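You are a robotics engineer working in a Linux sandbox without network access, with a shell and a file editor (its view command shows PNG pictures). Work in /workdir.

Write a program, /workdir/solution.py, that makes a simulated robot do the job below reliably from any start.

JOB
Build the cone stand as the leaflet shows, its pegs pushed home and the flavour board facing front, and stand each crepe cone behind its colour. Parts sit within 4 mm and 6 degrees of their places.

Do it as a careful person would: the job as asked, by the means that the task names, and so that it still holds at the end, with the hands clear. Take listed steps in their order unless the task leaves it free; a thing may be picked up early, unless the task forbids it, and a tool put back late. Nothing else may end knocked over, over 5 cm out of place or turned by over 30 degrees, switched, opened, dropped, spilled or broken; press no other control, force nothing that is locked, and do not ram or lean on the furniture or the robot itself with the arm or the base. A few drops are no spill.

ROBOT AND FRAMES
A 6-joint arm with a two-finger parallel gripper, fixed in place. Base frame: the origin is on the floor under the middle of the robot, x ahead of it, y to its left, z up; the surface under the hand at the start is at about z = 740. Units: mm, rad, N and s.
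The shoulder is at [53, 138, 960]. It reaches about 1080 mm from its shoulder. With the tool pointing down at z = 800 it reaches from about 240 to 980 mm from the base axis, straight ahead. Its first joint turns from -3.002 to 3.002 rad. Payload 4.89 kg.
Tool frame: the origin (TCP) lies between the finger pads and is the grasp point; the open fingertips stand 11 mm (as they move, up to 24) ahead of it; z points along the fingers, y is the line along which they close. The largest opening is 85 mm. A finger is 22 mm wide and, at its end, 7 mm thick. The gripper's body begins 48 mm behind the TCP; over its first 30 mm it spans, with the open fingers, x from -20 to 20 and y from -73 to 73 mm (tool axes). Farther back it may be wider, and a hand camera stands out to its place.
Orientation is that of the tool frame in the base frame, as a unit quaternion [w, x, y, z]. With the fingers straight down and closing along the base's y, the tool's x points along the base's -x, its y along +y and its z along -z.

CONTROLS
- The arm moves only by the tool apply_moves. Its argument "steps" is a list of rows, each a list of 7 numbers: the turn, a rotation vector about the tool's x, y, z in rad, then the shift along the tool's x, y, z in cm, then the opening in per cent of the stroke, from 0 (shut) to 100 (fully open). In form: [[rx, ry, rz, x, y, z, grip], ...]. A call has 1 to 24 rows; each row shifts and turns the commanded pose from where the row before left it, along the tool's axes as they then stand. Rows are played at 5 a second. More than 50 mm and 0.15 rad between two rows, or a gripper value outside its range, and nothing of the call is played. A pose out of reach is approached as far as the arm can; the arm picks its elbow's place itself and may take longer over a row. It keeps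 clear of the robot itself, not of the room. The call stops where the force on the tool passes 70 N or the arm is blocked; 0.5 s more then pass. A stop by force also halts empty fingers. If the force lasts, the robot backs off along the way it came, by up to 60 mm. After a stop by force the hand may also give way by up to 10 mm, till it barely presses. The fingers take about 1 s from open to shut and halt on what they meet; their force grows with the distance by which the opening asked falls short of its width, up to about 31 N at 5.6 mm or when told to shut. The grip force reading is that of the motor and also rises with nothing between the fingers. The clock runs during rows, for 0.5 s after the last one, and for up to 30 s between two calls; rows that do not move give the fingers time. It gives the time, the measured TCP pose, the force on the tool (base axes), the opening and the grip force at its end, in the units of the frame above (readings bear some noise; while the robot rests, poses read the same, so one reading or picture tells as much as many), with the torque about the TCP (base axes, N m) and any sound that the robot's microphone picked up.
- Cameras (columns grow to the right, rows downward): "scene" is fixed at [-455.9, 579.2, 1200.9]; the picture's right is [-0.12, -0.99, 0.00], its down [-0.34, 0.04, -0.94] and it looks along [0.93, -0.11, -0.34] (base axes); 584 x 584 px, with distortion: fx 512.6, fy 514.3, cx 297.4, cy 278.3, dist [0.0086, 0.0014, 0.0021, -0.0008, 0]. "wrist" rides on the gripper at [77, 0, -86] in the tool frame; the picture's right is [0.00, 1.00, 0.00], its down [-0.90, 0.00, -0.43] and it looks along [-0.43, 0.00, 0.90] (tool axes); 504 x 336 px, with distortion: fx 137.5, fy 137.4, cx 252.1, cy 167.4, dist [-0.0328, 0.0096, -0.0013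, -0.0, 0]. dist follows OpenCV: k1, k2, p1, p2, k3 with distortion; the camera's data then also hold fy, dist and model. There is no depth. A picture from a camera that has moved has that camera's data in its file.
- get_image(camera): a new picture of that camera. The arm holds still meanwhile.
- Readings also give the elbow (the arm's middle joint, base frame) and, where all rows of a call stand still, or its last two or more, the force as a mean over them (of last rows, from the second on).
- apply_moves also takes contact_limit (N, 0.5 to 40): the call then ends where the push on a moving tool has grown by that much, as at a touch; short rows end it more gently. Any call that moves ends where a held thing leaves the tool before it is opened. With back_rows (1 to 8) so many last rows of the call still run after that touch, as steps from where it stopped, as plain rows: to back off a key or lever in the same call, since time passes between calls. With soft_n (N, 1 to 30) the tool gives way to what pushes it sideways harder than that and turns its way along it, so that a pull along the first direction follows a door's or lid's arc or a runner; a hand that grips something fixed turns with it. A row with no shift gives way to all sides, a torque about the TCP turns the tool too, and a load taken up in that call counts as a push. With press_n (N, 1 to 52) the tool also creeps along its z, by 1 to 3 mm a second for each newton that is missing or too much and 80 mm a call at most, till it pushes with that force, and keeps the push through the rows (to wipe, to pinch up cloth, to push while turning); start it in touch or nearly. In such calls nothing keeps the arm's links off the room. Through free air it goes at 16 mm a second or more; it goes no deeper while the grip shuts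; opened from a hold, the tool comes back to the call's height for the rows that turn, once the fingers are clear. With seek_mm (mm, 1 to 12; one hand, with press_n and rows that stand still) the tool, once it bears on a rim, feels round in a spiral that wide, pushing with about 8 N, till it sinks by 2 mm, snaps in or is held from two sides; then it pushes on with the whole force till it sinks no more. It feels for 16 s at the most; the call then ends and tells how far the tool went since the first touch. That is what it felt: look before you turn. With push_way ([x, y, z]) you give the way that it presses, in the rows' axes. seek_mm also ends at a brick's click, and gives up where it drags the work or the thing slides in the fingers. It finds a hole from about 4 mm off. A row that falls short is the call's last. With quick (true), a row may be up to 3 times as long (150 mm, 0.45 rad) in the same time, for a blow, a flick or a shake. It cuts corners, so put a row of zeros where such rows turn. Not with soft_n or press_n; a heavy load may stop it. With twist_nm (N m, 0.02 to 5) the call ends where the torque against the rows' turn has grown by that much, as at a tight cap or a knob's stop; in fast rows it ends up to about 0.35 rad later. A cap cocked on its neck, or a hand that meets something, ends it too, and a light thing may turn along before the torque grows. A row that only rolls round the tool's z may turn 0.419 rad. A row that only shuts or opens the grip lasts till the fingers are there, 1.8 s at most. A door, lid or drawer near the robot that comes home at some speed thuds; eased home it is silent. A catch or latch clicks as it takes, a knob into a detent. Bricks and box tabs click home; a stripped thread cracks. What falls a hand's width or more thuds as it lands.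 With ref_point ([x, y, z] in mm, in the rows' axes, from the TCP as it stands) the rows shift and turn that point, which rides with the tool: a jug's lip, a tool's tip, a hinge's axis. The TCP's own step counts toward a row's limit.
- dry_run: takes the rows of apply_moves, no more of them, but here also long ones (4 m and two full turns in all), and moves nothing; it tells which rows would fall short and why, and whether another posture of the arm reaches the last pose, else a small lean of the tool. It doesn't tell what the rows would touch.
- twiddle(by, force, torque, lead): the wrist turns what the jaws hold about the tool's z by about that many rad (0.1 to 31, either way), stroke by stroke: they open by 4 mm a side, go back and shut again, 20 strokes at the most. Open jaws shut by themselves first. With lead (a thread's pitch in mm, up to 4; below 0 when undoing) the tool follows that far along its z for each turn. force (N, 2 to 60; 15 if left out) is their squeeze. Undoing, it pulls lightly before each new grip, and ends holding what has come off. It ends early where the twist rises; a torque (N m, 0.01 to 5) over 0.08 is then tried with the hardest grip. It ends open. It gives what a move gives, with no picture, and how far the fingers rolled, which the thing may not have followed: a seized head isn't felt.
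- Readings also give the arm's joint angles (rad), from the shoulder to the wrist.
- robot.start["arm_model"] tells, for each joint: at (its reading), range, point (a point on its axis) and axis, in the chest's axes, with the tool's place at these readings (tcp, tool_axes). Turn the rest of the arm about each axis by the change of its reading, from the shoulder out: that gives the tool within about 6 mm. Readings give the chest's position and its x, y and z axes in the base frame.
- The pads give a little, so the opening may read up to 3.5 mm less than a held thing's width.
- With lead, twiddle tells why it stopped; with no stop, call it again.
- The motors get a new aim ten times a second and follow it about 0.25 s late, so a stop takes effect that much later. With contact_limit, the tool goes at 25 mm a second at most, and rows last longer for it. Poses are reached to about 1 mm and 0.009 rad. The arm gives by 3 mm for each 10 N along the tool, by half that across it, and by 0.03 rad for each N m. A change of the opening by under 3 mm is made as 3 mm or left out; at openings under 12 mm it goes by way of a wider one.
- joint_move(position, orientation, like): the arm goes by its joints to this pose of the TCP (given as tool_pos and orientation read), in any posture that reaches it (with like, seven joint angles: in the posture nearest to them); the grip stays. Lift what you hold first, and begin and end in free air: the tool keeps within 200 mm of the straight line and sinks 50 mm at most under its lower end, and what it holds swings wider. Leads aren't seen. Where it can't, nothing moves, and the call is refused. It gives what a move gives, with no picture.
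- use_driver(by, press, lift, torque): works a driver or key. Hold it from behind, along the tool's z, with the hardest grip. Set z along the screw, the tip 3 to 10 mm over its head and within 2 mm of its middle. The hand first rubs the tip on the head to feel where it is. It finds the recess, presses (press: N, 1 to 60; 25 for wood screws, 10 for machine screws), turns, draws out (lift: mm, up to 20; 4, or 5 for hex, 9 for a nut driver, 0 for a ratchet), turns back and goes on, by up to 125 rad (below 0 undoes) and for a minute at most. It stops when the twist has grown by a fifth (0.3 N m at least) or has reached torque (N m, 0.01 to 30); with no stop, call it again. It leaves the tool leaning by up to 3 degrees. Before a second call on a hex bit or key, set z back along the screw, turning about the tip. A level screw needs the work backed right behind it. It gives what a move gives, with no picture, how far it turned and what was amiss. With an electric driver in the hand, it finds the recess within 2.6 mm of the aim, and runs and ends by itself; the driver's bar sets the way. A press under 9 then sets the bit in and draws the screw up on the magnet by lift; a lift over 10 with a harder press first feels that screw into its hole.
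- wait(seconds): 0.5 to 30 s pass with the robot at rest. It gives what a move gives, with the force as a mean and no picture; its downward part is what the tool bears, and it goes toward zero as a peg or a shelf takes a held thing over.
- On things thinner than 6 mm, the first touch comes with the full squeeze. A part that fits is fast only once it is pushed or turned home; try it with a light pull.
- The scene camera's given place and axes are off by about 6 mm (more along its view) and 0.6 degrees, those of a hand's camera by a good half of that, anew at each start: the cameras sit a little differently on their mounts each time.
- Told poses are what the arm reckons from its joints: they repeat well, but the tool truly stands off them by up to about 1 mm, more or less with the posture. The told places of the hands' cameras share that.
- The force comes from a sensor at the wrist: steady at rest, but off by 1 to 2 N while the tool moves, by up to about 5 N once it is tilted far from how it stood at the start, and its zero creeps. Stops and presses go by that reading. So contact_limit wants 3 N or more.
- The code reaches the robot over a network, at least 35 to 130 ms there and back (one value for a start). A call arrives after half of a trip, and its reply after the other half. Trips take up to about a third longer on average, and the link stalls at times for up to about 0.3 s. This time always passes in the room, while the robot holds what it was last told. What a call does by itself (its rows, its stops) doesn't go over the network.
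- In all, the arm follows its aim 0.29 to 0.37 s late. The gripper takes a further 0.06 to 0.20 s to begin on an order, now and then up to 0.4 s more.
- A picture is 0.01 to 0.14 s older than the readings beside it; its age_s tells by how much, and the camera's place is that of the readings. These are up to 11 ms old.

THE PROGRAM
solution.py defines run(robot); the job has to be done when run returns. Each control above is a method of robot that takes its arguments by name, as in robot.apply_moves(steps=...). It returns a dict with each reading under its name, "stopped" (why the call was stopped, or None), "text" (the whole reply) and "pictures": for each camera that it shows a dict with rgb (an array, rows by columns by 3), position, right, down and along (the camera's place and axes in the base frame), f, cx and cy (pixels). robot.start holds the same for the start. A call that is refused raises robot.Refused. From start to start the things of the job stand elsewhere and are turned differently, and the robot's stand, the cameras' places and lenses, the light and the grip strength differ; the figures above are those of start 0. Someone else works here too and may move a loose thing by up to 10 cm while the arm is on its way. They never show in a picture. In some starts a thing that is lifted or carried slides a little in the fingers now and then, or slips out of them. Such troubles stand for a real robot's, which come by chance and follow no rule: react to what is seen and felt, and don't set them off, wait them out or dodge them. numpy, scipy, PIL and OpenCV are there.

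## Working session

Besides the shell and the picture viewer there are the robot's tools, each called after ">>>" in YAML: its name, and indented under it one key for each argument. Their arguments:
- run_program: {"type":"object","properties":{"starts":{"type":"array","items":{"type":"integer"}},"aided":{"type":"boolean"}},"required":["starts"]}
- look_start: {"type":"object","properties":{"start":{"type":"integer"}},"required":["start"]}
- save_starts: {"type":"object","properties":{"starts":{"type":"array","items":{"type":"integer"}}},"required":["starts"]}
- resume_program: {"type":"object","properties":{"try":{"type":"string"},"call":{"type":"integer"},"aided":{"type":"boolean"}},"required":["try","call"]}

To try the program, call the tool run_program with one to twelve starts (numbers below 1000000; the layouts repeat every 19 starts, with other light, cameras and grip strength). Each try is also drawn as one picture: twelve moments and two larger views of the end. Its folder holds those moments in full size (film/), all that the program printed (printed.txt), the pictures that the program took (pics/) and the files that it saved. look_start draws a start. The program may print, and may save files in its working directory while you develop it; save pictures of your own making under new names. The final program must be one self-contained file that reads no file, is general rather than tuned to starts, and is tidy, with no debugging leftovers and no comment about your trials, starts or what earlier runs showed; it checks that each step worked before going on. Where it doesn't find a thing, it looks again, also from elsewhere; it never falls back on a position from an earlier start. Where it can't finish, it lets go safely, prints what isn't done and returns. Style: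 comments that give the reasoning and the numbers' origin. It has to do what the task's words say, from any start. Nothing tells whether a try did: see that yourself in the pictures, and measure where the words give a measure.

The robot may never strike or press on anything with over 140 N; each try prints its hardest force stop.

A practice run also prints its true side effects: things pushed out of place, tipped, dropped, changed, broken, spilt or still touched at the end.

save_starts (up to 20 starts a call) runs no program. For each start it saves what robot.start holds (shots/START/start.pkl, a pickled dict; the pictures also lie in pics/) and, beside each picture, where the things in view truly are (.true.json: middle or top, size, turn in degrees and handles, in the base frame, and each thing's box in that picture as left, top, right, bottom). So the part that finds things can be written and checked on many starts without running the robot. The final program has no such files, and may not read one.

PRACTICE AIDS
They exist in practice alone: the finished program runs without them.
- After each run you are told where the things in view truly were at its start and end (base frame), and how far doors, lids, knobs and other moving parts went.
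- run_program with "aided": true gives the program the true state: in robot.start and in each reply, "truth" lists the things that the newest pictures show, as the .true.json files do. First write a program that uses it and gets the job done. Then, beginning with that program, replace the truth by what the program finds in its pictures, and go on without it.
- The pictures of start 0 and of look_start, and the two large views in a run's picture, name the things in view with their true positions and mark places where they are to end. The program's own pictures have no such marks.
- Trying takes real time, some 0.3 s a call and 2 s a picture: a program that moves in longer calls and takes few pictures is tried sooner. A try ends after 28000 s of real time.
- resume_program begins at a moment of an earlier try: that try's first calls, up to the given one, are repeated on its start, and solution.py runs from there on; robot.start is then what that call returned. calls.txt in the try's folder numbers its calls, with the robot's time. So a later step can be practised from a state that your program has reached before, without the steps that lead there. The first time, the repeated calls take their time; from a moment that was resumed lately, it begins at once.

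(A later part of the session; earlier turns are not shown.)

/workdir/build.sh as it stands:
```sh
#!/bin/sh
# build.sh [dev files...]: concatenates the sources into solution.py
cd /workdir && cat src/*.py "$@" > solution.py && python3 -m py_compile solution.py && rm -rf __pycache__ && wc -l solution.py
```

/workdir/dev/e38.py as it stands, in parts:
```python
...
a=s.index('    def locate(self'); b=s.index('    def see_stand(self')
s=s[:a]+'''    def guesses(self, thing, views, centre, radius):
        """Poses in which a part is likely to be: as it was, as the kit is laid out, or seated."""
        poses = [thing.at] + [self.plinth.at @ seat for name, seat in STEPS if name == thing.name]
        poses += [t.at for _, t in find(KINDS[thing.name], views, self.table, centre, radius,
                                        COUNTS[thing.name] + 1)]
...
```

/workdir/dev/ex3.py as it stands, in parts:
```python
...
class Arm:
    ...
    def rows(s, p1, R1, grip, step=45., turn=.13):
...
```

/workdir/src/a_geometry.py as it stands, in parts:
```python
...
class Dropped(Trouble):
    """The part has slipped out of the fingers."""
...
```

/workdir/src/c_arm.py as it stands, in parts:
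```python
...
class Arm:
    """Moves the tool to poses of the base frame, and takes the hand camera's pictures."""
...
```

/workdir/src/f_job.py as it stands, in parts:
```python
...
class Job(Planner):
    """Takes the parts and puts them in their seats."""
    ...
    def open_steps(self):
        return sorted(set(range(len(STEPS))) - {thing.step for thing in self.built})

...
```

```bash
cd /workdir && cat src/c_arm.py src/e_plan.py
```

```text
# -------------------------------------------------------------------------------------- arm

DOWN = pose(turn=(0, np.pi, 0))


def down(place, yaw, tilt=0.):
    """The tool pointing down, with the camera on the side opposite to the heading yaw. A tilt
    about the closing line swings the fingers toward that heading."""
    return level(place, yaw) @ DOWN @ pose(turn=(0, -tilt, 0))


class Arm:
    """Moves the tool to poses of the base frame, and takes the hand camera's pictures."""
    ROLL_LIMIT = 3.02  # the last joint turns 3.054 rad either way
    BEND = .3  # rad that the elbow keeps from straight, where the arm gets slow and soft
    FOLDED = 230.  # the wrist comes no nearer to the shoulder than this
    GIRTH = 62.  # radius of a ball round each housing of the wrist

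    def __init__(self, robot):
        self.robot, self.mount = robot, Mount()
        self.reading = robot.start
        self.aim = self.at
        self.opening = 85.
        self.least_width = -np.inf  # if the fingers are closer than this, their part is gone
        self.random = np.random.default_rng(0)  # so that a repeated look is from elsewhere
        model = robot.start["arm_model"]
        points, axes = np.array(model["point"]), np.array(model["axis"])

        def between(a, b, axis):
            return norm(np.cross(b - a, axis))

        self.root = points[0] + robot.start["chest position"]
        self.offset = (points[5] - points[0]) @ axes[1]
        self.span = np.cos(self.BEND / 2) * (between(points[1], points[3], axes[1])
                                             + between(points[3], points[4], axes[1]))
        self.wrist = abs((points[6] - points[5]) @ axes[5])
        self.hand = between(points[5], np.array(model["tcp"]), axes[5])

    @property
    def at(self):
        return tool_pose(self.reading)

    @property
    def width(self):
        return self.reading["width"]

    @property
    def force(self):
        return np.array(self.reading["contact_force"])

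    def posture(self, tool):
        """For a tool pose: the first joint's angle, the last one's, the reach to spare, and the
        middles of the wrist's housings and of the forearm's end."""
        centre = tool[:3, 3] - self.hand * tool[:3, 2] - self.root
        swing = (np.arctan2(centre[1], centre[0])
                 - np.arcsin(min(self.offset / norm(centre[:2]), 1)))
        side = heading(swing + np.pi / 2)
        out = np.cross(tool[:3, 2], side)
        out /= norm(out)
        roll = np.arctan2(out @ tool[:3, 1], -out @ tool[:3, 0])
        end = centre - self.offset * side - self.wrist * out
        links = [centre, centre - self.wrist * out, end, end + 80 * (UP - heading(swing))]
        return swing, roll, self.span - norm(end), self.root + links

    def can_reach(self, tool):
        _, roll, spare, _ = self.posture(tool)
        return 0 < spare < self.span - self.FOLDED and abs(roll) < self.ROLL_LIMIT

    def pulled_in(self, tool):
        """The pose, drawn toward the robot as far as is needed to reach it."""
        inward = (self.root - tool[:3, 3]) * (1, 1, 0)
        for _ in range(200):
            if self.posture(tool)[2] > 0:
                break
            tool = shifted(tool, 3 * inward / norm(inward))
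        return tool

    def split(self, tool):
        """The tool's heading, counted the way the last joint can go, and its lean."""
        lean = Rotation.align_vectors(tool[:3, 2], -UP)[0]
        upright = lean.as_matrix().T @ tool[:3, :3]
        swing, roll = self.posture(tool)[:2]
        yaw = swing - roll + wrap(np.arctan2(-upright[1, 0], -upright[0, 0]) - swing + roll)
        return yaw, lean.as_rotvec()

    def way(self, goal, step):
        """Poses along the straight way to the goal. The lean is blended in the base frame, so
        the wrist goes straight too and stays in reach. Long ways start and end at half speed."""
        (yaw, lean), (end_yaw, end_lean) = self.split(self.aim), self.split(goal)
        line = goal[:3, 3] - self.aim[:3, 3]
        n = int(max(norm(line) / step, (abs(end_yaw - yaw) + norm(end_lean - lean)) / .135)) + 1
        shares = np.r_[0, .5, np.ones(n - 1), .5] if step > 20 else np.r_[0, np.ones(n)]
        return [pose(self.aim[:3, 3] + f * line, lean + f * (end_lean - lean))
                @ down(0 * UP, yaw + f * (end_yaw - yaw)) for f in np.cumsum(shares) / n]

    def play(self, rows, **options):
        grip = float(np.clip(self.opening / .85, 0, 100))
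        for i in range(0, len(rows), 24):
            steps = [[*map(float, row), grip] for row in rows[i:i + 24]]
            try:
                self.reading = self.robot.apply_moves(steps=steps, **options)
            except self.robot.Refused as refusal:
                self.aim = self.at
                raise Trouble(f"a move was refused ({refusal})") from refusal
            stopped = self.reading["stopped"] or ""
            gone = "left the tool" in stopped or self.width < self.least_width
            if gone or stopped:
                self.aim = self.at  # after a stop the robot goes on from where it stands
                if gone:
                    raise Dropped("the part slipped out of the fingers")
                return False
        return True

    def go(self, goal, step=40., rest=0, **options):
        """Moves straight to the goal, step mm a row. Tells whether it got there unstopped."""
        way = self.way(goal, step)
        changes = [inv(last) @ at for last, at in zip(way, way[1:])] + [np.eye(4)] * rest
        there = self.play([[*turn_of(c), *c[:3, 3] / 10] for c in changes], **options)
        miss = inv(goal) @ self.at
        if not there or norm(miss[:3, 3]) > 8 or norm(turn_of(miss)) > .04:
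            trace("short", miss[:3, 3], turn_of(miss), self.posture(goal)[:3], np.array(self.reading["joint angles"]), self.reading["text"][-200:].replace("\n", " ")) if there else 0
            self.aim = self.at
            return False
        # Rows are relative, so the reckoned aim is drawn toward the readings lest it drift;
        # only by a part, as a single reading may lie 0.5 mm or 0.0045 rad off the aim.
        free = norm(miss[:3, 3]) < 1.5 or not options
        self.aim = goal @ pose(.3 * free * miss[:3, 3], .3 * free * turn_of(miss))
        return True

    def move(self, goal, **options):
        if not self.go(goal, **options):
            raise Trouble(f"a move was cut short ({self.reading['stopped']})")

    def by(self, motion, **options):
        """Moves the tool from where it stands by a motion given in the base frame."""
        self.aim = self.at
        return self.go(motion @ self.aim, **options)

    def centre(self, point, target):
        """Brings a point that rides on the tool to within 0.2 mm of the plumb line through the
        target. Steps under 1 mm are not followed, so each correction is made as a small hop."""
        for _ in range(5):
            miss = target - put(self.at, point)
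            if norm(miss[:2]) < .2 and abs(miss[2]) < 1:
                break
            hop = np.array([miss + 4 * UP, 0 * UP, -4 * UP, 0 * UP]) @ self.at[:3, :3] / 10
            self.play(np.c_[0 * hop, hop])
        self.aim = self.at

    def grip(self, opening):
        self.opening = opening
        self.play([np.zeros(6)])
        return self.width

    def look(self):
        picture = self.robot.get_image(camera="wrist")["pictures"]["wrist"]
        return View(picture, self.reading, self.mount)


# ------------------------------------------------------------------------- grips and places

class Grip:
    """A way to hold a part, given by where the shut fingertips stand, the hand's heading and
    its tilt, all in the part's frame, or on the table when the part lies there in a rest.
    Only a final grip serves to put the part in its seat."""

    def __init__(self, cost, width, tips, yaw, tilt=0., rest=np.eye(4), final=True):
        self.cost, self.width, self.final = cost, width, final
        self.opening, self.shut = width + 14, 0.
        self.tool = inv(rest) @ down(tips, yaw, tilt) @ pose((0, 0, -tip_reach(width)))
        self.pads = pose(12 * UP)  # the point of the tool about which the part swings


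def cone_grip(depth, tilt):
    """A grip by the rim, with the fingertips so far past it. A crepe breaks under the 20 N
    that the jaws give from about a millimetre under a thing's width, so they close only to
    where they touch. The pads stand a little nearer at their tips than at their roots: deep
    between them, a cone that begins to slide wedges itself."""
    ahead = np.array([np.sin(tilt), 0, -np.cos(tilt)])
    grip = Grip(12 * abs(tilt) + (42 - depth) ** 2 / 20, 50,
                (CONE.RIM - 5) * UP + (depth - 5) * ahead, 0, tilt)
    grip.opening, grip.shut = 59., np.interp(depth, (24, 40), (49, 48.7))
    grip.pads = pose((tip_reach(50) - depth + 5) * UP)
    return grip


def head_grip(yaw, tilt, aside):
    """A peg's head lengthwise, with one finger 1 mm over the shank, which is 8 mm high and
    10 mm wide. It serves to fetch a peg that lies alongside something tall."""
    grip = Grip(12 + abs(aside) / 2, 16, (10.5, 0, 9 + 5 * abs(np.sin(tilt))), yaw, tilt,
                final=False)
    grip.tool = grip.tool @ pose(aside * X)
    return grip


def rescue_grips(name, points, lines, final, rests=slice(None)):
    """Grips over these points of a part that lies in one of its rests, along those of the lines
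    (axis, width) that are level then. Taken with the hand tilted one way and put down with it
    tilted the other way, the part makes a quarter turn."""
    shape, grips = KINDS[name].shape, []
    for rest, point, (axis, width) in itertools.product(RESTS[name][rests], points, lines):
        line, (x, y, z) = rest[:3, :3] @ axis, put(rest, point)
        for side, tilt, clear in itertools.product((QUARTER, -QUARTER),
                                                   (0, .35, -.35, .7, -.7, .87, -.87), (1., 3.5)):
            # A tilted finger, 22 mm wide, comes nearest to the table with one corner.
            tips = (x, y, max(z - 14, 0) + clear + 11 * abs(np.sin(tilt)))
            grip = Grip(8 + 4 * clear, width, tips, np.arctan2(line[1], line[0]) + side, tilt,
                        rest, final)
            fingers = hand_boxes(grip.opening - 4, grip.opening)
            if abs(line[2]) < .1 and box_gaps(fingers, grip.tool, shape.skin, -np.inf).min() > 1:
                grips.append(grip)
    return grips


BOTH_WAYS = (0., np.pi)
GRIPS = {
    # Across the back tenon: the cheek can't swing, and the camera sees its whole face.
    "cheek": [Grip(0, 26, (0, TENON_Y, SHOULDERS[1] + 3), yaw) for yaw in BOTH_WAYS]
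    + rescue_grips("cheek", [(0, TENON_Y, SHOULDERS[1] + 14), (0, -TENON_Y, SHOULDERS[0] + 14)],
                   [(Y, 26)], True),
    "shelf": [Grip(abs(x) / 5 + 30 * abs(tilt), 56, (x, 0, z + 11 * abs(tilt)), yaw, tilt)
              for yaw in BOTH_WAYS for x in (0, -20, 20, -45, 45)
              for z, tilt in ((1.5, 0), (1.5, .4), (1.5, -.4))]
    + [Grip(15 + abs(x) / 5, 56, (x, 0, 6), yaw) for yaw in BOTH_WAYS for x in (0, -45, 45)],
    # The pads end 1.5 mm behind the head's face.
    "peg": [Grip(0, 16, (PEG_HEAD[0] + 12.5, 0, 2), yaw) for yaw in BOTH_WAYS]
    + rescue_grips("peg", [(10.5, 0, 8)], [(Y, 16), (UP, 17)], False)
    + [head_grip(*way) for way in itertools.product((QUARTER, -QUARTER),
                                                    (0, .2, -.2, .35, -.35, .55, -.55), (0, 6, -6))]
    # End to end only where it lies on its side or back: else a finger rides up the shank's tip.
    + rescue_grips("peg", [(0, 0, 5)], [(X, 37)], False, slice(2, None)),
    # By its upper 16 mm only, as the fingers' links have little room in front of the shelf.
    "board": [Grip(abs(x - 25) / 5, 8, (-x * np.cos(yaw), 0, BOARD_HEIGHT - 16), yaw)
              for yaw in BOTH_WAYS for x in (25, 0, 45, -25)]
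    + rescue_grips("board", [(x, 0, BOARD_HEIGHT / 2) for x in (-70, 0, 70)],
                   [(UP, BOARD_HEIGHT), (Y, 8)], False),
    # Far and fallen cones need a tilted hand.
    "cone": [cone_grip(depth, tilt) for depth in (42, 34, 24)
             for tilt in (*np.arange(-7, 8) * .125, -1.35, 1.35)]}
# How far a part rises straight up: out of its holder, and a cone also over the other cones.
LIFTS = {"cheek": 40, "shelf": 30, "peg": 30, "board": 30, "cone": 145}

FOOT = PLINTH_TOP - GROOVE_DEPTH  # the height at which the cheeks and the board stand
ROW_Y = (CHEEK_Y - TENON_Y, CHEEK_Y + TENON_Y)  # front and back
SHELF_TOP = [FOOT + z + SHELF_THICK for z in SHOULDERS]
CONE_SINKS = 76.5  # the cone is as wide as its hole this far over its tip
TENON_FACE = CHEEK_X + 4.5
LEAN = .2 * X  # of the board as it is put in: the hand has no room in front of the shelf otherwise

# The leaflet's steps: a kind of part and its seat, which is a pose in the plinth's frame.
STEPS = ([("cheek", level((x, CHEEK_Y, FOOT))) for x in (CHEEK_X, -CHEEK_X)]
         + [("shelf", level((0, y, top - SHELF_THICK))) for y, top in zip(ROW_Y, SHELF_TOP)]
         + [("peg", level((0, y, top), yaw) @ pose((TENON_FACE - PEG_HEAD[0]) * X))
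            for y, top in zip(ROW_Y, SHELF_TOP) for yaw in BOTH_WAYS]
         + [("board", level((0, BOARD_Y, FOOT)))]
         + [("cone", level((x, ROW_Y[row], SHELF_TOP[row] - CONE_SINKS)))
            for row in (1, 0) for x in (0, -HOLE_PITCH, HOLE_PITCH)])


# --------------------------------------------------------------------------------- planning

class Planner(Scene):
    """Chooses grips, and stops on the way for parts that must be turned over first."""
    # Gaps for the hand's boxes and the wrist: those that are wished for, and the least. The
    # boxes of the slanting links have empty corners.
    WISHED = np.array([4, 6, 7, 7, 10, 15, 15, 15, 30])
    LEAST = np.array([0, -1, -2.5, -2.5, -1, 0, 0, 0, 0])
    REGRIP = 70.  # the cost of putting a part down and taking it anew

    def __init__(self, robot):
        super().__init__(robot)
        self.layovers = []  # stops for the part in hand, each with the cost from there on

    def hindrance(self, tool, grip, opening, rise, points):
        """A cost for gripping or letting go at this tool pose: more, the closer things stand,
        the more the hand is tilted, and the nearer its last joint is to its limit."""
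        arm = self.arm
        if tool[2, 2] > -.55 or not all(arm.can_reach(shifted(tool, z * UP)) for z in (0, rise)):
            return np.inf
        gaps = self.gaps(tool, grip.width, opening, points)
        if (gaps < self.LEAST).any():
            return np.inf
        return (((self.WISHED - gaps).clip(0) ** 2 / self.WISHED).sum() + 15 * (1 + tool[2, 2])
                + 4 * max(0., abs(arm.posture(tool)[1]) - 2.5))

    def easiest(self, thing, at, grip, points, taking=False, tool=None):
        """Of the poses that are alike to this one, the least hindered for a grip, with its cost.
        The tool's pose in the part's frame is that of the grip unless it is given."""
        poses = thing.alike(at)
        rise = LIFTS[thing.name] if taking else 100 if thing.name == "cone" else 45
        costs = [self.hindrance(m @ (grip.tool if tool is None else tool), grip,
                                grip.opening if taking else grip.width + 6, rise, points)
                 for m in poses]
        return min(costs), poses[np.argmin(costs)]

    def at_seat(self, thing, seat, grip, points, tool=None):
        """The cost of letting go at the seat, and the best of the seats that are alike."""
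        offset = pose(13.5 * UP, LEAN) if thing.name == "board" else np.eye(4)
        if not grip.final:
            return np.inf, seat
        cost, at = self.easiest(thing, self.plinth.at @ seat @ offset, grip, points, tool=tool)
        return cost, inv(self.plinth.at) @ at @ inv(offset)

    def free_places(self, thing):
        """Two roomy places on the table, well within reach and near the part, and the map."""
        ground = self.ground
        room = ground.room(self.without(thing))
        merit = (np.minimum(room, 150) - abs(norm(ground.grid[..., :2], 2) - 560) / 4
                 - norm(ground.grid - thing.middle, 2) / 15 - 999 * (room < 30))
        places = []
        for _ in range(2):
            places.append(ground.grid[np.unravel_index(merit.argmax(), merit.shape)])
            merit[norm(ground.grid - places[-1], 2) < 120] = -np.inf
        return places, room

    def stops(self, thing):
        """Poses in which the part may be put down; the fingers may keep it 1.5 mm too high."""
        places, room = self.free_places(thing)
        stops = [at @ rest for place in places for at in turned(level(place + 1.5 * UP), 8)
                 for rest in RESTS[thing.name]]
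        stops = [at for at in stops if room[self.ground.cells(thing.copy(at).skin)].min() > 12]
        if thing.name == "cone":
            stops += [at for at in self.holes if not self.is_taken(thing.copy(at), thing)][-3:]
        return stops

    def detours(self, thing, seat, points):
        """The stops, each with the least cost from there to the seat by up to three more grips,
        and for each grip the least cost that is left once the part is held with it."""
        grips, stops = GRIPS[thing.name], self.stops(thing)
        own = np.array([grip.cost for grip in grips])
        direct = np.array([self.at_seat(thing, seat, grip, points)[0] for grip in grips])
        there = np.zeros((len(stops), len(grips)))
        for i, at in enumerate(stops):
            near = points[norm(points - at[:3, 3], 1) < 480]
            there[i] = [self.easiest(thing, at, grip, near, True)[0] for grip in grips]
        left = direct
        for _ in range(3):
            further = self.REGRIP + (there + own + left).min(1)
            left = np.minimum(direct, (there + further[:, None]).min(0, initial=np.inf))
        return list(zip(further, stops)), left

    def plan(self, thing, seat):
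        """The best grip for a loose part. Also notes the stops that may be needed with it."""
        points, grips = self.obstacles(thing), GRIPS[thing.name]
        self.layovers = []

        def cheapest(left):
            best = (np.inf, None, None)
            for i in np.argsort([grip.cost for grip in grips], kind="stable"):
                if grips[i].cost < best[0]:
                    cost, at = self.easiest(thing, thing.at, grips[i], points, True)
                    cost += grips[i].cost
                    if cost < best[0]:
                        best = min(best, (cost + left(i), at, grips[i]), key=lambda b: b[0])
            return best

        cost, at, grip = cheapest(lambda i: self.at_seat(thing, seat, grips[i], points)[0])
        if cost > self.REGRIP:
            self.layovers, left = self.detours(thing, seat, points)
            cost, at, grip = cheapest(lambda i: left[i])
        trace("plan", thing.name, cost, grip and grip.cost, grip and (at @ grip.tool)[2, :3], len(self.layovers))
        if not grip:
            thing.known = False  # it may lie otherwise than it seemed to
            raise Trouble(f"no grip on the {thing.name} is within reach")
        thing.at = at
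        return grip

    def destination(self, seat):
        """Where the held part goes next, as it now sits in the fingers: the seat and None, or
        None and a stop."""
        thing, tool, points = self.held, inv(self.hold), self.obstacles()
        cost, seat = self.at_seat(thing, seat, self.grip, points, tool)
        if cost == np.inf and not self.layovers:
            self.layovers = self.detours(thing, seat, points)[0]
        best = (cost, seat, None)
        for further, stop in self.layovers:
            cost, at = self.easiest(thing, stop, self.grip, points, tool=tool)
            best = min(best, (further + cost, None, at), key=lambda b: b[0])
        return best[1:] if best[0] < np.inf else (None, self.as_it_hangs())

    def as_it_hangs(self):
        """A pose on the bare table for the held part, without turning it."""
        thing = self.held.copy(self.arm.at @ self.hold)
        lowest = min(thing.skin[:, 2].min(), put(self.arm.at, hand_points(85))[:, 2].min())
        return shifted(thing.at, self.free_places(thing)[0][0] - (*thing.middle[:2], lowest))
```

```bash
cd /workdir && cat dev/hook.py; grep -h -o "DROPPED [a-z]* [^|]*" runs/0[234]*/trace.txt | sort | uniq -c
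```

```text
# ---- development hooks (not part of the final program)
import pickle, time, traceback, base64
np.set_printoptions(suppress=True, precision=2, linewidth=200)
LOG = {'views': [], 'fits': [], 'points': [], 'text': []}
STATE = None; CALLS = [0]; JOB = []; EVENTS = []
def _f(x):
    if isinstance(x, (float, np.floating)): return '%.2f' % x if abs(x) > .1 else '%.3f' % x
    if isinstance(x, np.ndarray): return '[' + ' '.join(('%.1f' if abs(x).max() > .5 else '%.3f') % v for v in x.ravel()) + ']'
    if isinstance(x, list): return '(' + ' '.join(map(_f, x)) + ')'
    return str(x)
def trace(*a):
    line = ' '.join(map(_f, a)); LOG['text'].append(line)
    if a[0].isupper(): EVENTS.append(line[:90])
class Proxy:
    def __init__(s, r): s.r = r; s.Refused = r.Refused; s.start = STATE['start'] if STATE else r.start
    def __getattr__(s, n):
        def f(**k):
            CALLS[0] += 1; r = getattr(s.r, n)(**k)
            for l in r['text'].split('\n'):
                if any(w in l for w in ('sound', 'click', 'thud')): trace('heard', l[:100])
            if r.get('stopped') and 'contact_limit' not in k: trace('stopped', r['stopped'][:100])
            return r
        return f
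_look, _fit, _run = Arm.look, fit, run
_SH = {'plinth': PLINTH, 'cheek': CHEEK, 'shelf': SHELF, 'peg': PEG, 'board': BOARD, 'cone': CONE, 'rack': RACK, 'holder': HOLDER, 'tray': TRAY, 'leaflet': LEAFLET}
def _snap(ts): return [(t.name, t.at.copy(), t.sunk) for t in ts if t is not None]
def _plain(r): return {k: x for k, x in r.items() if k not in ('truth', 'pictures')}
def _enc(x):
    if isinstance(x, Thing): return ('T', {k: v for k, v in x.__dict__.items() if k != 'shape'}, [k for k, v in _SH.items() if v is x.shape][0])
    if isinstance(x, list): return [_enc(y) for y in x]
    return None if isinstance(x, Grip) else x
def _dec(x):
    if isinstance(x, tuple) and x and isinstance(x[0], str) and x[0] == 'T':
        t = Thing(x[1]['name'], _SH[x[2] if len(x) > 2 else x[1]['name']], None); t.__dict__.update(x[1]); return t
    if isinstance(x, list): return [_dec(y) for y in x]
    return x
def ground_of(p):
    g = Ground.__new__(Ground); g.height = p['bare'][0]; g.bare = np.unpackbits(p['bare'][1]).reshape(600, 600); axis = (np.arange(600) - 299.5) * 5
    g.grid = np.stack(np.meshgrid(axis, axis, [g.height], indexing='ij'), -1)[:, :, 0]; return g
def checkpoint(job, tag):
    a = job.arm
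    LOG['points'].append(dict(tag=tag, call=CALLS[0], view=len(LOG['views']), start=_plain(a.robot.start), mount=dict(a.mount.__dict__), aim=a.aim, opening=a.opening, reading=_plain(a.reading),
                              job={k: _enc(v) for k, v in job.__dict__.items() if k not in ('arm', '_again', 'ground', 'layovers')}, bare=job.ground and (job.ground.height, np.packbits(job.ground.bare))))
    trace('== point', len(LOG['points']) - 1, tag, 'call', CALLS[0], 't', a.reading['time_s'])
_survey, _do, _init, _search = Job.survey, Job.attempt, Job.__init__, Job.search
def __init__(self, robot):
    _init(self, robot); JOB.append(self)
    if STATE:
        a = self.arm; a.mount.__dict__.update(STATE['mount']); a.aim, a.opening, a.reading = STATE['aim'], STATE['opening'], STATE['reading']
        self.__dict__.update({k: _dec(v) for k, v in STATE['job'].items()}); CALLS[0] = STATE['call']; self.ground = ground_of(STATE)
def survey(self, *a):
    if not STATE or hasattr(self, '_again'): _survey(self, *a)
    self._again = 1
def do(self, step):
    checkpoint(self, STEPS[step][0]); return _do(self, step)
def search(self, thing):
    trace('searching', thing.name, thing.middle); _search(self, thing)
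    T = [t for t in LOG['views'][-1][2] or [] if thing.name in t['name'] and (thing.name != 'cone' or 'crepe' in t['name'])]
    if T: t = min(T, key=lambda t: norm(thing.middle - t['centre'])); trace('found', thing.middle, thing.at[2, :3], 'truth', t['centre'], t['tilt'])
Job.__init__, Job.survey, Job.attempt, Job.search = __init__, survey, do, search
def look(self):
    r = self.robot.get_image(camera='wrist')
    v = View(r['pictures']['wrist'], self.reading, self.mount); v.index = len(LOG['views'])
    LOG['views'].append((r['pictures']['wrist'], _plain(self.reading), r.get('truth')))
    LOG['mount'] = self.mount
    trace('#%d' % v.index)
    return v
Arm.look = look
def fit(group, views, others=(), leeway=ON_TABLE, reaches=COARSE, frame=None):
    a = _snap(group); q = _fit(group, views, others, leeway, reaches, frame)
    LOG['fits'].append(dict(views=[v.index for v in views], start=a, end=_snap(group), others=_snap(others), leeway=leeway, reaches=reaches, frame=frame, q=q))
    return q
def run(robot):
    t0 = time.process_time()
    try: _run(Proxy(robot))
    except Exception: trace('crash', traceback.format_exc()); print(traceback.format_exc()[-300:])
    finally:
        if JOB and JOB[0].plinth: checkpoint(JOB[0], 'end')
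        if 'mount' in LOG: LOG['mount'] = dict(LOG['mount'].__dict__)
        pickle.dump(LOG, open('log.pkl', 'wb'))
        open('trace.txt', 'w').write(''.join(l + (' ' if l[0] == '#' else '\n') for l in LOG['text']))
        print('built', len(JOB[0].built), 'cpu %.0f' % (time.process_time() - t0), verdict() if LOG['views'] else '', '|'.join(EVENTS)[:500])
Arm.torque = property(lambda s: np.array(s.reading['torque']))
_poke = Job.poke
def poke(self, at, limit=4):
    arm = self.arm; torque, z = arm.torque, arm.at[2, 3]; free = _poke(self, at, limit)
    trace("poke", free, arm.at[2, 3] - z, arm.force, arm.torque - torque); return free
Job.poke = poke
def verdict():
    T = max([v[2] or [] for v in LOG['views'][-4:]], key=len)
    for v in LOG['views'][-4:]: T = T + [t for t in v[2] or [] if all(norm(np.subtract(t['centre'], u['centre'])) > 5 or t['name'] != u['name'] for u in T)]
    P = [t for t in T if 'plinth' in t['name']]
    if not P: return 'no truth'
    P = level(np.subtract(P[0]['centre'], 13 * UP), np.radians(P[0]['yaw'])); out = []
    for name, seat in STEPS:
        C = [t for t in T if (name if name != 'cone' else 'crepe') in t['name']]
        mid = put(P @ seat, _SH[name].middle)
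        if C:
            t = min(C, key=lambda t: norm(mid - t['centre'])); out.append((name, norm(mid - t['centre']), t['tilt'], t['name'].split()[0][0]))
    return 'seen %d worst %s tilt %d %s' % (len(out), ' '.join('%s %.1f' % (n, max([o[1] for o in out if o[0] == n], default=-1)) for n in COUNTS), max(o[2] for o in out), ''.join(o[3] for o in out if o[0] == 'cone'))
      1 DROPPED cone the cone is no longer in the fingers [560.7 534.5 1042.8]
      1 DROPPED cone the cone is no longer in the fingers [617.5 368.4 946.8]
      1 DROPPED cone the cone is no longer in the fingers [949.6 278.9 931.4]
      1 DROPPED cone the cone is no longer in the fingers [950.2 278.3 932.2]
      1 DROPPED cone the cone is no longer in the fingers [950.3 279.2 931.1]
      1 DROPPED cone the cone is no longer in the fingers [950.7 277.4 931.5]
      1 DROPPED cone the cone is no longer in the fingers [951.0 278.0 930.6]
      1 DROPPED cone the cone is no longer in the fingers [951.0 278.7 931.3]
      1 DROPPED cone the cone is no longer in the fingers [951.5 277.3 931.5]
      1 DROPPED cone the cone is no longer in the fingers [951.5 278.6 931.3]
      1 DROPPED cone the cone is no longer in the fingers [952.2 277.7 930.4]
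      1 DROPPED cone the cone is no longer in the fingers [952.2 278.6 930.9]
      1 DROPPED cone the part slipped out of the fingers [950.8 276.0 853.1]
      1 DROPPED peg the part slipped out of the fingers [400.8 472.1 937.0]
      1 DROPPED peg the part slipped out of the fingers [640.3 291.5 859.8]
      1 DROPPED peg the part slipped out of the fingers [691.3 20.6 770.2]
      1 DROPPED peg the part slipped out of the fingers [711.0 3.1 771.7]
      1 DROPPED peg the part slipped out of the fingers [717.2 -2.0 771.1]
      1 DROPPED peg the part slipped out of the fingers [742.6 346.0 964.8]
      1 DROPPED shelf the part slipped out of the fingers [224.8 483.8 791.9]
      1 DROPPED shelf the part slipped out of the fingers [534.7 146.6 790.9]
```

```bash
cd /workdir && cat > dev/ex11.py <<'E'

# ---- experiment: parts are let fall on purpose, to try the recovery
ODDS = {'peg': .8, 'shelf': .6}; UNTIL = 8
_play, _take, _hover, _open = Arm.play, Job.take, Job.hover, Job.open_steps
EX = dict(rng=None, left=None, done=set())
def take(self, thing, seat):
    if EX['rng'] is None: EX['rng'] = np.random.default_rng(int(abs(self.arm.robot.start['pictures']['scene']['position'][0]) * 1000) + SEED)
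    step = self.open_steps()[0]; EX['left'] = None
    if step not in EX['done']:
        EX['done'].add(step)
        if EX['rng'].random() < ODDS.get(thing.name, 0): EX['left'] = int(EX['rng'].integers(2, 34))
    _take(self, thing, seat)
def play(self, rows, **options):
    job = JOB[0]
    if job.held and EX['left'] is not None and 'contact_limit' not in options:
        if len(rows) <= EX['left']: EX['left'] -= len(rows)
        else:
            k, EX['left'] = EX['left'], None
            if k > 20: _play(self, rows[:k - 3]); rows, k = rows[k - 3:], 3
            g = self.opening / .85; wide = (self.width + 10) / .85
            steps = [[*map(float, r), g if i < k else wide] for i, r in enumerate(rows[:k + 2])] + [[0] * 6 + [wide]] * 2
            self.robot.apply_moves(steps=steps)
            self.reading = self.robot.apply_moves(steps=[[0] * 6 + [g]]); self.aim = self.at
            raise Dropped('let fall')
    return _play(self, rows, **options)
def hover(self, seat, offset):
    _hover(self, seat, offset); EX['left'] = None
Arm.play, Job.take, Job.hover = play, take, hover
Job.open_steps = lambda self: [s for s in _open(self) if s < UNTIL]
SEED = 0
E
./build.sh dev/hook.py dev/ex11.py
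```

```text
2348 solution.py
```

>>> run_program:
  starts: [200,201,202,203,204,205]
  aided: true

```text
start 200: the program ran to its end; ended at 1886 s after 685 calls; force stops 0; side effects: none; picture: runs/043_start200/film.png
truly, at the start (base frame, mm): stand plinth middle [640.0, 508.0, 753.0], turned -48.0 degrees; stand cheek middle [471.0, 701.0, 825.0], turned -56.0 degrees; stand cheek middle [502.0, 654.0, 825.0], turned -56.0 degrees; cone shelf middle [388.0, 476.0, 746.0], turned -40.0 degrees; locking peg middle [276.0, 490.0, 748.0], turned -47.0 degrees; locking peg middle [853.0, 72.0, 748.0], turned -7.0 degrees; red crepe cone middle [882.0, 317.0, 814.0], turned -46.0 degrees; yellow crepe cone middle [878.0, 211.0, 814.0], turned -46.0 degrees; brown crepe cone middle [776.0, 317.0, 814.0], turned -46.0 degrees; cone shelf middle [631.0, 206.0, 746.0], turned -52.0 degrees; locking peg middle [282.0, 694.0, 748.0], turned 112.0 degrees; locking peg middle [848.0, 149.0, 748.0], turned -70.0 degrees; red crepe cone middle [933.0, 264.0, 814.0], turned -46.0 degrees; yellow crepe cone middle [827.0, 264.0, 814.0], turned -46.0 degrees; brown crepe cone middle [831.0, 370.0, 814.0], turned -46.0 degrees; flavour board middle [421.0, 791.0, 773.0], turned 48.0 degrees
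truly, at the end (base frame, mm): stand plinth middle [631.0, 521.0, 753.0], turned -49.0 degrees; stand cheek middle [565.0, 612.0, 829.0], turned -49.0 degrees; stand cheek middle [712.0, 442.0, 829.0], turned -49.0 degrees; cone shelf middle [611.0, 503.0, 846.0], turned 131.0 degrees; locking peg middle [276.0, 490.0, 748.0], turned -47.0 degrees; locking peg middle [853.0, 72.0, 748.0], turned -7.0 degrees; red crepe cone middle [882.0, 317.0, 814.0], turned -46.0 degrees; yellow crepe cone middle [878.0, 211.0, 814.0], turned -46.0 degrees; brown crepe cone middle [776.0, 317.0, 814.0], turned -46.0 degrees; cone shelf middle [667.0, 551.0, 886.0], turned 131.0 degrees; locking peg middle [509.0, 630.0, 757.0], turned -65.0 degrees; locking peg middle [685.0, 415.0, 860.0], turned -50.0 degrees; red crepe cone middle [933.0, 264.0, 814.0], turned -46.0 degrees; yellow crepe cone middle [827.0, 264.0, 814.0], turned -46.0 degrees; brown crepe cone middle [831.0, 370.0, 814.0], turned -46.0 degrees; flavour board middle [421.0, 791.0, 773.0], turned 48.0 degrees
Stopped, as the peg could not be put in its place.
Not in place: peg, peg, peg.
built 5 cpu 636 seen 15 worst shelf 1.0 cheek 1.0 board 354.4 peg 165.3 cone 321.2 tilt 150 bbbbbb DROPPED shelf let fall [398.4 474.9 922.2]|DROPPED shelf let fall [672.2 390.7 969.6]|SWUNG shelf 0.89|STAND 0.68 [-15.6 -3.7 -1.4] -0.046|DROPPED peg let fall [622.3 261.0 880.0]|DROPPED peg let fall [508.3 619.3 892.5]|TROUBLE peg no grip on the peg is within reach [556.0 600.3 954.3]|TROUBLE peg no grip on the peg is within reach [554.5 613.9 948.5]|TROUBLE peg no grip on the peg is within reach [548.7 615.8 945.8]|TROUBLE peg no grip on the peg is within reach [550.9 605.5 946.7]|TROUBLE peg

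start 201: the program ran to its end; ended at 1864 s after 639 calls; force stops 0; side effects: none; picture: runs/043_start201/film.png
truly, at the start (base frame, mm): stand plinth middle [574.0, 579.0, 753.0], turned -42.0 degrees; stand cheek middle [381.0, 744.0, 825.0], turned -55.0 degrees; stand cheek middle [413.0, 698.0, 825.0], turned -55.0 degrees; cone shelf middle [333.0, 513.0, 746.0], turned -48.0 degrees; locking peg middle [151.0, 769.0, 748.0], turned 75.0 degrees; locking peg middle [773.0, 136.0, 748.0], turned -17.0 degrees; red crepe cone middle [784.0, 378.0, 814.0], turned -46.0 degrees; yellow crepe cone middle [781.0, 272.0, 814.0], turned -46.0 degrees; brown crepe cone middle [678.0, 378.0, 814.0], turned -46.0 degrees; cone shelf middle [583.0, 292.0, 746.0], turned -50.0 degrees; locking peg middle [164.0, 670.0, 748.0], turned 150.0 degrees; red crepe cone middle [836.0, 325.0, 814.0], turned -46.0 degrees; yellow crepe cone middle [730.0, 325.0, 814.0], turned -46.0 degrees; brown crepe cone middle [733.0, 431.0, 814.0], turned -46.0 degrees; flavour board middle [331.0, 839.0, 773.0], turned 17.0 degrees; cone holder middle [757.0, 352.0, 780.0], turned -46.0 degrees
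truly, at the end (base frame, mm): stand plinth middle [574.0, 579.0, 753.0], turned -42.0 degrees; stand cheek middle [498.0, 662.0, 829.0], turned -42.0 degrees; stand cheek middle [664.0, 511.0, 829.0], turned -42.0 degrees; cone shelf middle [556.0, 559.0, 846.0], turned 138.0 degrees; locking peg middle [151.0, 769.0, 748.0], turned 75.0 degrees; locking peg middle [773.0, 136.0, 748.0], turned -17.0 degrees; red crepe cone middle [784.0, 378.0, 814.0], turned -46.0 degrees; yellow crepe cone middle [781.0, 272.0, 814.0], turned -46.0 degrees; brown crepe cone middle [678.0, 378.0, 814.0], turned -46.0 degrees; cone shelf middle [606.0, 614.0, 886.0], turned 138.0 degrees; locking peg middle [164.0, 670.0, 748.0], turned 150.0 degrees; locking peg middle [689.0, 456.0, 748.0], turned 60.0 degrees; red crepe cone middle [836.0, 325.0, 814.0], turned -46.0 degrees; yellow crepe cone middle [730.0, 325.0, 814.0], turned -46.0 degrees; brown crepe cone middle [733.0, 431.0, 814.0], turned -46.0 degrees; flavour board middle [331.0, 839.0, 773.0], turned 17.0 degrees
Stopped, as the peg could not be put in its place.
Not in place: peg, peg, peg, peg.
built 4 cpu 993 seen 15 worst shelf 0.5 cheek 0.8 board 370.3 peg 437.3 cone 298.2 tilt 0 bbbbbb TROUBLE shelf the shelf is no longer where it was [582.8 292.2 776.2]|DROPPED peg let fall [670.6 454.2 934.1]|TROUBLE peg the peg was not found [753.3 200.3 1100.0]|TROUBLE peg the peg was not found [726.3 453.0 927.0]|TROUBLE peg the peg was not found [729.2 454.1 923.5]|TROUBLE peg the peg was not found [754.3 200.8 1100.4]|TROUBLE peg no grip on the peg is within reach [722.6 442.3 921.7]|TROUBLE peg the peg was not found [733.5 454.2 922.4]|TROUBLE peg no grip on the peg is within reach [72

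start 202: the program ran to its end; ended at 1077 s after 378 calls; force stops 0; side effects: none; picture: runs/043_start202/film.png
truly, at the start (base frame, mm): stand plinth middle [607.0, 523.0, 753.0], turned -48.0 degrees; stand cheek middle [388.0, 699.0, 825.0], turned -50.0 degrees; stand cheek middle [424.0, 657.0, 825.0], turned -50.0 degrees; cone shelf middle [361.0, 523.0, 746.0], turned -45.0 degrees; locking peg middle [157.0, 730.0, 748.0], turned -127.0 degrees; locking peg middle [843.0, 117.0, 748.0], turned 156.0 degrees; red crepe cone middle [918.0, 341.0, 814.0], turned -48.0 degrees; yellow crepe cone middle [911.0, 235.0, 814.0], turned -48.0 degrees; brown crepe cone middle [812.0, 345.0, 814.0], turned -48.0 degrees; cone shelf middle [575.0, 247.0, 746.0], turned -41.0 degrees; locking peg middle [267.0, 716.0, 748.0], turned 134.0 degrees; locking peg middle [759.0, 266.0, 748.0], turned -20.0 degrees; red crepe cone middle [968.0, 286.0, 814.0], turned -48.0 degrees; yellow crepe cone middle [862.0, 290.0, 814.0], turned -48.0 degrees; brown crepe cone middle [869.0, 396.0, 814.0], turned -48.0 degrees; flavour board middle [337.0, 811.0, 773.0], turned 31.0 degrees
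truly, at the end (base frame, mm): stand plinth middle [607.0, 523.0, 753.0], turned -48.0 degrees; stand cheek middle [537.0, 614.0, 829.0], turned -48.0 degrees; stand cheek middle [688.0, 448.0, 829.0], turned -48.0 degrees; cone shelf middle [584.0, 507.0, 846.0], turned 132.0 degrees; locking peg middle [157.0, 730.0, 748.0], turned -127.0 degrees; locking peg middle [843.0, 117.0, 748.0], turned 156.0 degrees; red crepe cone middle [918.0, 341.0, 814.0], turned -48.0 degrees; yellow crepe cone middle [911.0, 235.0, 814.0], turned -48.0 degrees; brown crepe cone middle [812.0, 345.0, 814.0], turned -48.0 degrees; cone shelf middle [701.0, 562.0, 792.0], turned 151.0 degrees; locking peg middle [267.0, 716.0, 748.0], turned 134.0 degrees; locking peg middle [759.0, 266.0, 748.0], turned -20.0 degrees; red crepe cone middle [968.0, 286.0, 814.0], turned -48.0 degrees; yellow crepe cone middle [862.0, 290.0, 814.0], turned -48.0 degrees; brown crepe cone middle [869.0, 396.0, 814.0], turned -48.0 degrees; flavour board middle [337.0, 811.0, 773.0], turned 31.0 degrees
Stopped, as the shelf could not be put in its place.
Not in place: shelf, peg, peg, peg, peg.
built 3 cpu 393 seen 15 worst shelf 84.9 cheek 2.7 board 400.5 peg 343.7 cone 345.1 tilt 2 bbbbbb DROPPED shelf let fall [668.6 542.2 980.2]|TROUBLE shelf the shelf was not found [676.6 534.3 976.4]|TROUBLE shelf no grip on the shelf is within reach [734.8 553.9 962.7]|TROUBLE shelf no grip on the shelf is within reach [734.3 552.3 979.1]|TROUBLE shelf no grip on the shelf is within reach [731.7 554.7 981.1]|TROUBLE shelf no grip on the shelf is within reach [733.4 540.4 979.6]|TROUBLE shelf no grip on the shelf is within reach [733.3 540.8 980.0]|TROUBLE shelf no grip on the shelf is within

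start 203: the program ran to its end; ended at 1039 s after 471 calls; force stops 0; side effects: none; picture: runs/043_start203/film.png
truly, at the start (base frame, mm): stand plinth middle [548.0, 388.0, 753.0], turned -44.0 degrees; stand cheek middle [366.0, 595.0, 825.0], turned -60.0 degrees; stand cheek middle [394.0, 546.0, 825.0], turned -60.0 degrees; cone shelf middle [325.0, 364.0, 746.0], turned -47.0 degrees; locking peg middle [63.0, 527.0, 748.0], turned -82.0 degrees; locking peg middle [691.0, -59.0, 748.0], turned -168.0 degrees; red crepe cone middle [804.0, 137.0, 814.0], turned -52.0 degrees; yellow crepe cone middle [790.0, 32.0, 814.0], turned -52.0 degrees; brown crepe cone middle [699.0, 149.0, 814.0], turned -52.0 degrees; cone shelf middle [556.0, 119.0, 746.0], turned -46.0 degrees; locking peg middle [158.0, 437.0, 748.0], turned 132.0 degrees; locking peg middle [740.0, -23.0, 748.0], turned -44.0 degrees; red crepe cone middle [850.0, 79.0, 814.0], turned -52.0 degrees; yellow crepe cone middle [744.0, 91.0, 814.0], turned -52.0 degrees; brown crepe cone middle [758.0, 196.0, 814.0], turned -52.0 degrees; flavour board middle [269.0, 631.0, 773.0], turned 42.0 degrees
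truly, at the end (base frame, mm): stand plinth middle [548.0, 388.0, 753.0], turned -44.0 degrees; stand cheek middle [473.0, 472.0, 829.0], turned -44.0 degrees; stand cheek middle [636.0, 319.0, 829.0], turned -44.0 degrees; cone shelf middle [529.0, 368.0, 846.0], turned 137.0 degrees; locking peg middle [496.0, 501.0, 900.0], turned 136.0 degrees; locking peg middle [665.0, 342.0, 900.0], turned -44.0 degrees; red crepe cone middle [804.0, 137.0, 814.0], turned -52.0 degrees; yellow crepe cone middle [790.0, 32.0, 814.0], turned -52.0 degrees; brown crepe cone middle [699.0, 149.0, 814.0], turned -52.0 degrees; cone shelf middle [580.0, 422.0, 886.0], turned -43.0 degrees; locking peg middle [445.0, 447.0, 860.0], turned 136.0 degrees; locking peg middle [613.0, 289.0, 860.0], turned -44.0 degrees; red crepe cone middle [850.0, 79.0, 814.0], turned -52.0 degrees; yellow crepe cone middle [744.0, 91.0, 814.0], turned -52.0 degrees; brown crepe cone middle [758.0, 196.0, 814.0], turned -52.0 degrees; flavour board middle [269.0, 631.0, 773.0], turned 42.0 degrees
The stand is built and filled.
built 8 cpu 257 seen 15 worst shelf 1.7 cheek 1.7 board 373.9 peg 6.3 cone 361.7 tilt 0 bbbbbb DROPPED shelf let fall [592.2 320.8 970.3]|DROPPED peg let fall [743.2 -33.3 876.5]|DROPPED peg let fall [146.5 448.7 797.1]|DROPPED peg let fall [63.9 512.5 796.5]

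start 204: the program ran to its end; ended at 1167 s after 412 calls; force stops 0; side effects: none; picture: runs/043_start204/film.png
truly, at the start (base frame, mm): stand plinth middle [535.0, 371.0, 753.0], turned -35.0 degrees; stand cheek middle [374.0, 584.0, 825.0], turned -41.0 degrees; stand cheek middle [416.0, 547.0, 825.0], turned -41.0 degrees; cone shelf middle [260.0, 369.0, 746.0], turned -36.0 degrees; locking peg middle [249.0, 509.0, 748.0], turned 35.0 degrees; locking peg middle [655.0, -10.0, 748.0], turned -111.0 degrees; red crepe cone middle [789.0, 215.0, 814.0], turned -44.0 degrees; yellow crepe cone middle [788.0, 109.0, 814.0], turned -44.0 degrees; brown crepe cone middle [683.0, 212.0, 814.0], turned -44.0 degrees; cone shelf middle [497.0, 156.0, 746.0], turned -53.0 degrees; locking peg middle [167.0, 539.0, 748.0], turned 151.0 degrees; locking peg middle [758.0, 11.0, 748.0], turned -176.0 degrees; red crepe cone middle [842.0, 163.0, 814.0], turned -44.0 degrees; yellow crepe cone middle [735.0, 161.0, 814.0], turned -44.0 degrees; brown crepe cone middle [736.0, 267.0, 814.0], turned -44.0 degrees; flavour board middle [285.0, 644.0, 773.0], turned 40.0 degrees
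truly, at the end (base frame, mm): stand plinth middle [535.0, 371.0, 753.0], turned -35.0 degrees; stand cheek middle [450.0, 444.0, 829.0], turned -35.0 degrees; stand cheek middle [633.0, 315.0, 829.0], turned -35.0 degrees; cone shelf middle [563.0, 410.0, 886.0], turned 145.0 degrees; locking peg middle [426.0, 415.0, 860.0], turned 145.0 degrees; locking peg middle [615.0, 283.0, 860.0], turned -35.0 degrees; red crepe cone middle [789.0, 215.0, 814.0], turned -44.0 degrees; yellow crepe cone middle [788.0, 109.0, 814.0], turned -44.0 degrees; brown crepe cone middle [683.0, 212.0, 814.0], turned -44.0 degrees; cone shelf middle [521.0, 349.0, 846.0], turned -35.0 degrees; locking peg middle [167.0, 539.0, 748.0], turned 151.0 degrees; locking peg middle [779.0, -64.0, 758.0], turned -40.0 degrees; red crepe cone middle [842.0, 163.0, 814.0], turned -44.0 degrees; yellow crepe cone middle [735.0, 161.0, 814.0], turned -44.0 degrees; brown crepe cone middle [736.0, 267.0, 814.0], turned -44.0 degrees; flavour board middle [285.0, 644.0, 773.0], turned 40.0 degrees
Stopped, as the peg could not be put in its place.
Not in place: peg, peg.
built 6 cpu 496 seen 15 worst shelf 1.5 cheek 1.2 board 393.7 peg 83.6 cone 301.3 tilt 0 bbbbbb DROPPED shelf let fall [492.4 254.5 951.1]|DROPPED shelf let fall [261.6 370.2 936.3]|DROPPED peg let fall [650.6 -22.3 930.4]|DROPPED peg let fall [260.3 516.9 918.4]|DROPPED peg let fall [733.0 67.6 959.2]|TROUBLE peg a move was cut short (stopped in row 7: the arm was blocked; the commanded pos|TROUBLE peg a move was cut short (stopped in row 3: the arm was blocked (hand on something|TROUBLE peg a move was cut short (stopped in row 3: the arm was blocked (hand on something|TROUBLE peg a move

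start 205: the program ran to its end; ended at 1637 s after 655 calls; force stops 0; side effects: none; picture: runs/043_start205/film.png
truly, at the start (base frame, mm): stand plinth middle [463.0, 461.0, 753.0], turned -50.0 degrees; stand cheek middle [273.0, 643.0, 825.0], turned -50.0 degrees; stand cheek middle [309.0, 600.0, 825.0], turned -50.0 degrees; cone shelf middle [242.0, 433.0, 746.0], turned -35.0 degrees; locking peg middle [57.0, 608.0, 748.0], turned 111.0 degrees; locking peg middle [619.0, 160.0, 748.0], turned -22.0 degrees; red crepe cone middle [729.0, 270.0, 814.0], turned -54.0 degrees; yellow crepe cone middle [712.0, 165.0, 814.0], turned -54.0 degrees; brown crepe cone middle [624.0, 284.0, 814.0], turned -54.0 degrees; cone shelf middle [440.0, 177.0, 746.0], turned -46.0 degrees; locking peg middle [190.0, 667.0, 748.0], turned 151.0 degrees; locking peg middle [660.0, 49.0, 748.0], turned -69.0 degrees; red crepe cone middle [773.0, 210.0, 814.0], turned -54.0 degrees; yellow crepe cone middle [668.0, 225.0, 814.0], turned -54.0 degrees; brown crepe cone middle [686.0, 329.0, 814.0], turned -54.0 degrees; flavour board middle [278.0, 800.0, 773.0], turned 45.0 degrees
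truly, at the end (base frame, mm): stand plinth middle [462.0, 461.0, 753.0], turned -50.0 degrees; stand cheek middle [398.0, 553.0, 829.0], turned -50.0 degrees; stand cheek middle [541.0, 382.0, 829.0], turned -50.0 degrees; cone shelf middle [442.0, 444.0, 846.0], turned 130.0 degrees; locking peg middle [425.0, 580.0, 900.0], turned 130.0 degrees; locking peg middle [515.0, 355.0, 860.0], turned -50.0 degrees; red crepe cone middle [729.0, 270.0, 814.0], turned -54.0 degrees; yellow crepe cone middle [712.0, 165.0, 814.0], turned -54.0 degrees; brown crepe cone middle [624.0, 284.0, 814.0], turned -54.0 degrees; cone shelf middle [498.0, 492.0, 886.0], turned 130.0 degrees; locking peg middle [368.0, 532.0, 860.0], turned 130.0 degrees; locking peg middle [572.0, 403.0, 900.0], turned -50.0 degrees; red crepe cone middle [773.0, 210.0, 814.0], turned -54.0 degrees; yellow crepe cone middle [668.0, 225.0, 814.0], turned -54.0 degrees; brown crepe cone middle [686.0, 329.0, 814.0], turned -54.0 degrees; flavour board middle [278.0, 800.0, 773.0], turned 45.0 degrees
The stand is built and filled.
built 8 cpu 544 seen 15 worst shelf 0.7 cheek 0.7 board 407.8 peg 1.5 cone 317.9 tilt 0 bbbbbb DROPPED shelf let fall [495.2 374.0 970.3]|DROPPED peg let fall [562.8 153.7 874.5]|TROUBLE peg the peg is no longer where it was [449.9 232.4 786.5]|TROUBLE peg the peg is no longer where it was [450.4 232.4 786.0]|TROUBLE peg the peg is no longer where it was [450.7 231.5 786.5]|TROUBLE peg the peg is no longer where it was [450.5 232.6 786.4]|TROUBLE peg the peg is no longer where it was [450.1 233.5 786.3]
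```

```bash
cd /workdir && cat > dev/f.py <<'E'
import sys,cv2,numpy as np
ims=[cv2.imread(f'/workdir/runs/{r}/film.png')[600:1000] for r in sys.argv[1:]]
cv2.imwrite('/workdir/v/a.png',np.vstack(ims))
E
python3 dev/f.py 043_start200 043_start201 043_start202 043_start204; for s in 200 201; do echo == $s; grep -n -A14 "DROPPED peg" runs/043_start$s/trace.txt | tail -16 | cut -c1-260; done
```

```text
== 200
--
216:DROPPED peg let fall [508.3 619.3 892.5]
217-== point 11 peg call 418 t 977.30
218-searching peg [517.9 608.1 748.1]
219-#124 #125 #126 #127 stand 0.89 [-0.047 -0.042 -0.012] 0.000
220-locate peg [80.3 80.8 519.0 611.3 752.0 0.1 0.0 1.0] [78.5 80.9 514.4 615.3 758.7 -1.0 0.2 -0.2] [72.9 85.7 511.6 619.3 757.6 -0.8 -0.1 -0.5]
221-#128 #129 #130 #131 stand 0.89 [-0.034 0.231 0.154] 0.002
222-locate peg [89.5 82.1 508.6 628.9 757.7 -0.6 -0.0 -0.8] [73.9 84.8 511.7 615.6 748.7 0.8 -0.5 0.2] [76.6 80.3 518.9 611.5 750.0 0.2 -0.1 1.0]
223-found [508.6 628.9 757.7] [-0.6 -0.0 -0.8] truth (509.00 630.00 757.00) 150
224-plan peg inf None None 80
225-TROUBLE peg no grip on the peg is within reach [556.0 600.3 954.3]
226-== point 12 peg call 439 t 1029.30
227-searching peg [508.6 628.9 757.7]
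228-#132 #133 #134 #135 stand 0.91 [0.111 -0.105 -0.073] -0.001
229-locate peg [87.6 82.7 516.7 615.5 746.6 0.7 -0.0 0.7] [86.5 82.7 514.9 616.0 747.2 0.7 -0.2 0.6] [86.6 73.8 509.4 628.2 756.5 -0.6 -0.0 -0.8]
230-#136 #137 #138 #139 stand 0.89 [-0.033 0.165 0.032] 0.001
== 201
129:#51 DROPPED peg let fall [670.6 454.2 934.1]
130-#52 #53 #54 #55 stand 0.84 [0.204 -0.106 -0.008] 0.002
131-sits 0.91 0.91 [-0.1 0.0 0.9] 0.026
132-sits 0.83 0.84 [0.252 0.168 -0.385] 0.033
133-== point 6 peg call 196 t 449.50
134-searching peg [659.7 464.0 748.1]
135-#56 #57 #58 #59 stand 0.82 [-0.085 0.096 -0.399] -0.001
136-locate peg [77.1 61.0 695.2 465.1 753.9 0.9 -0.4 -0.1] [63.5 60.2 692.0 463.0 764.5 -0.9 -0.0 0.3] [62.6 60.7 693.3 460.3 761.0 -0.9 0.1 -0.5]
137-#60 #61 #62 #63 stand 0.80 [-0.130 -0.199 -0.087] 0.001
138-locate peg
139-#64 #65 #66 #67 #68 #69 #70 locate peg
140-locate peg
141-locate peg
142-locate peg
143-locate peg
```

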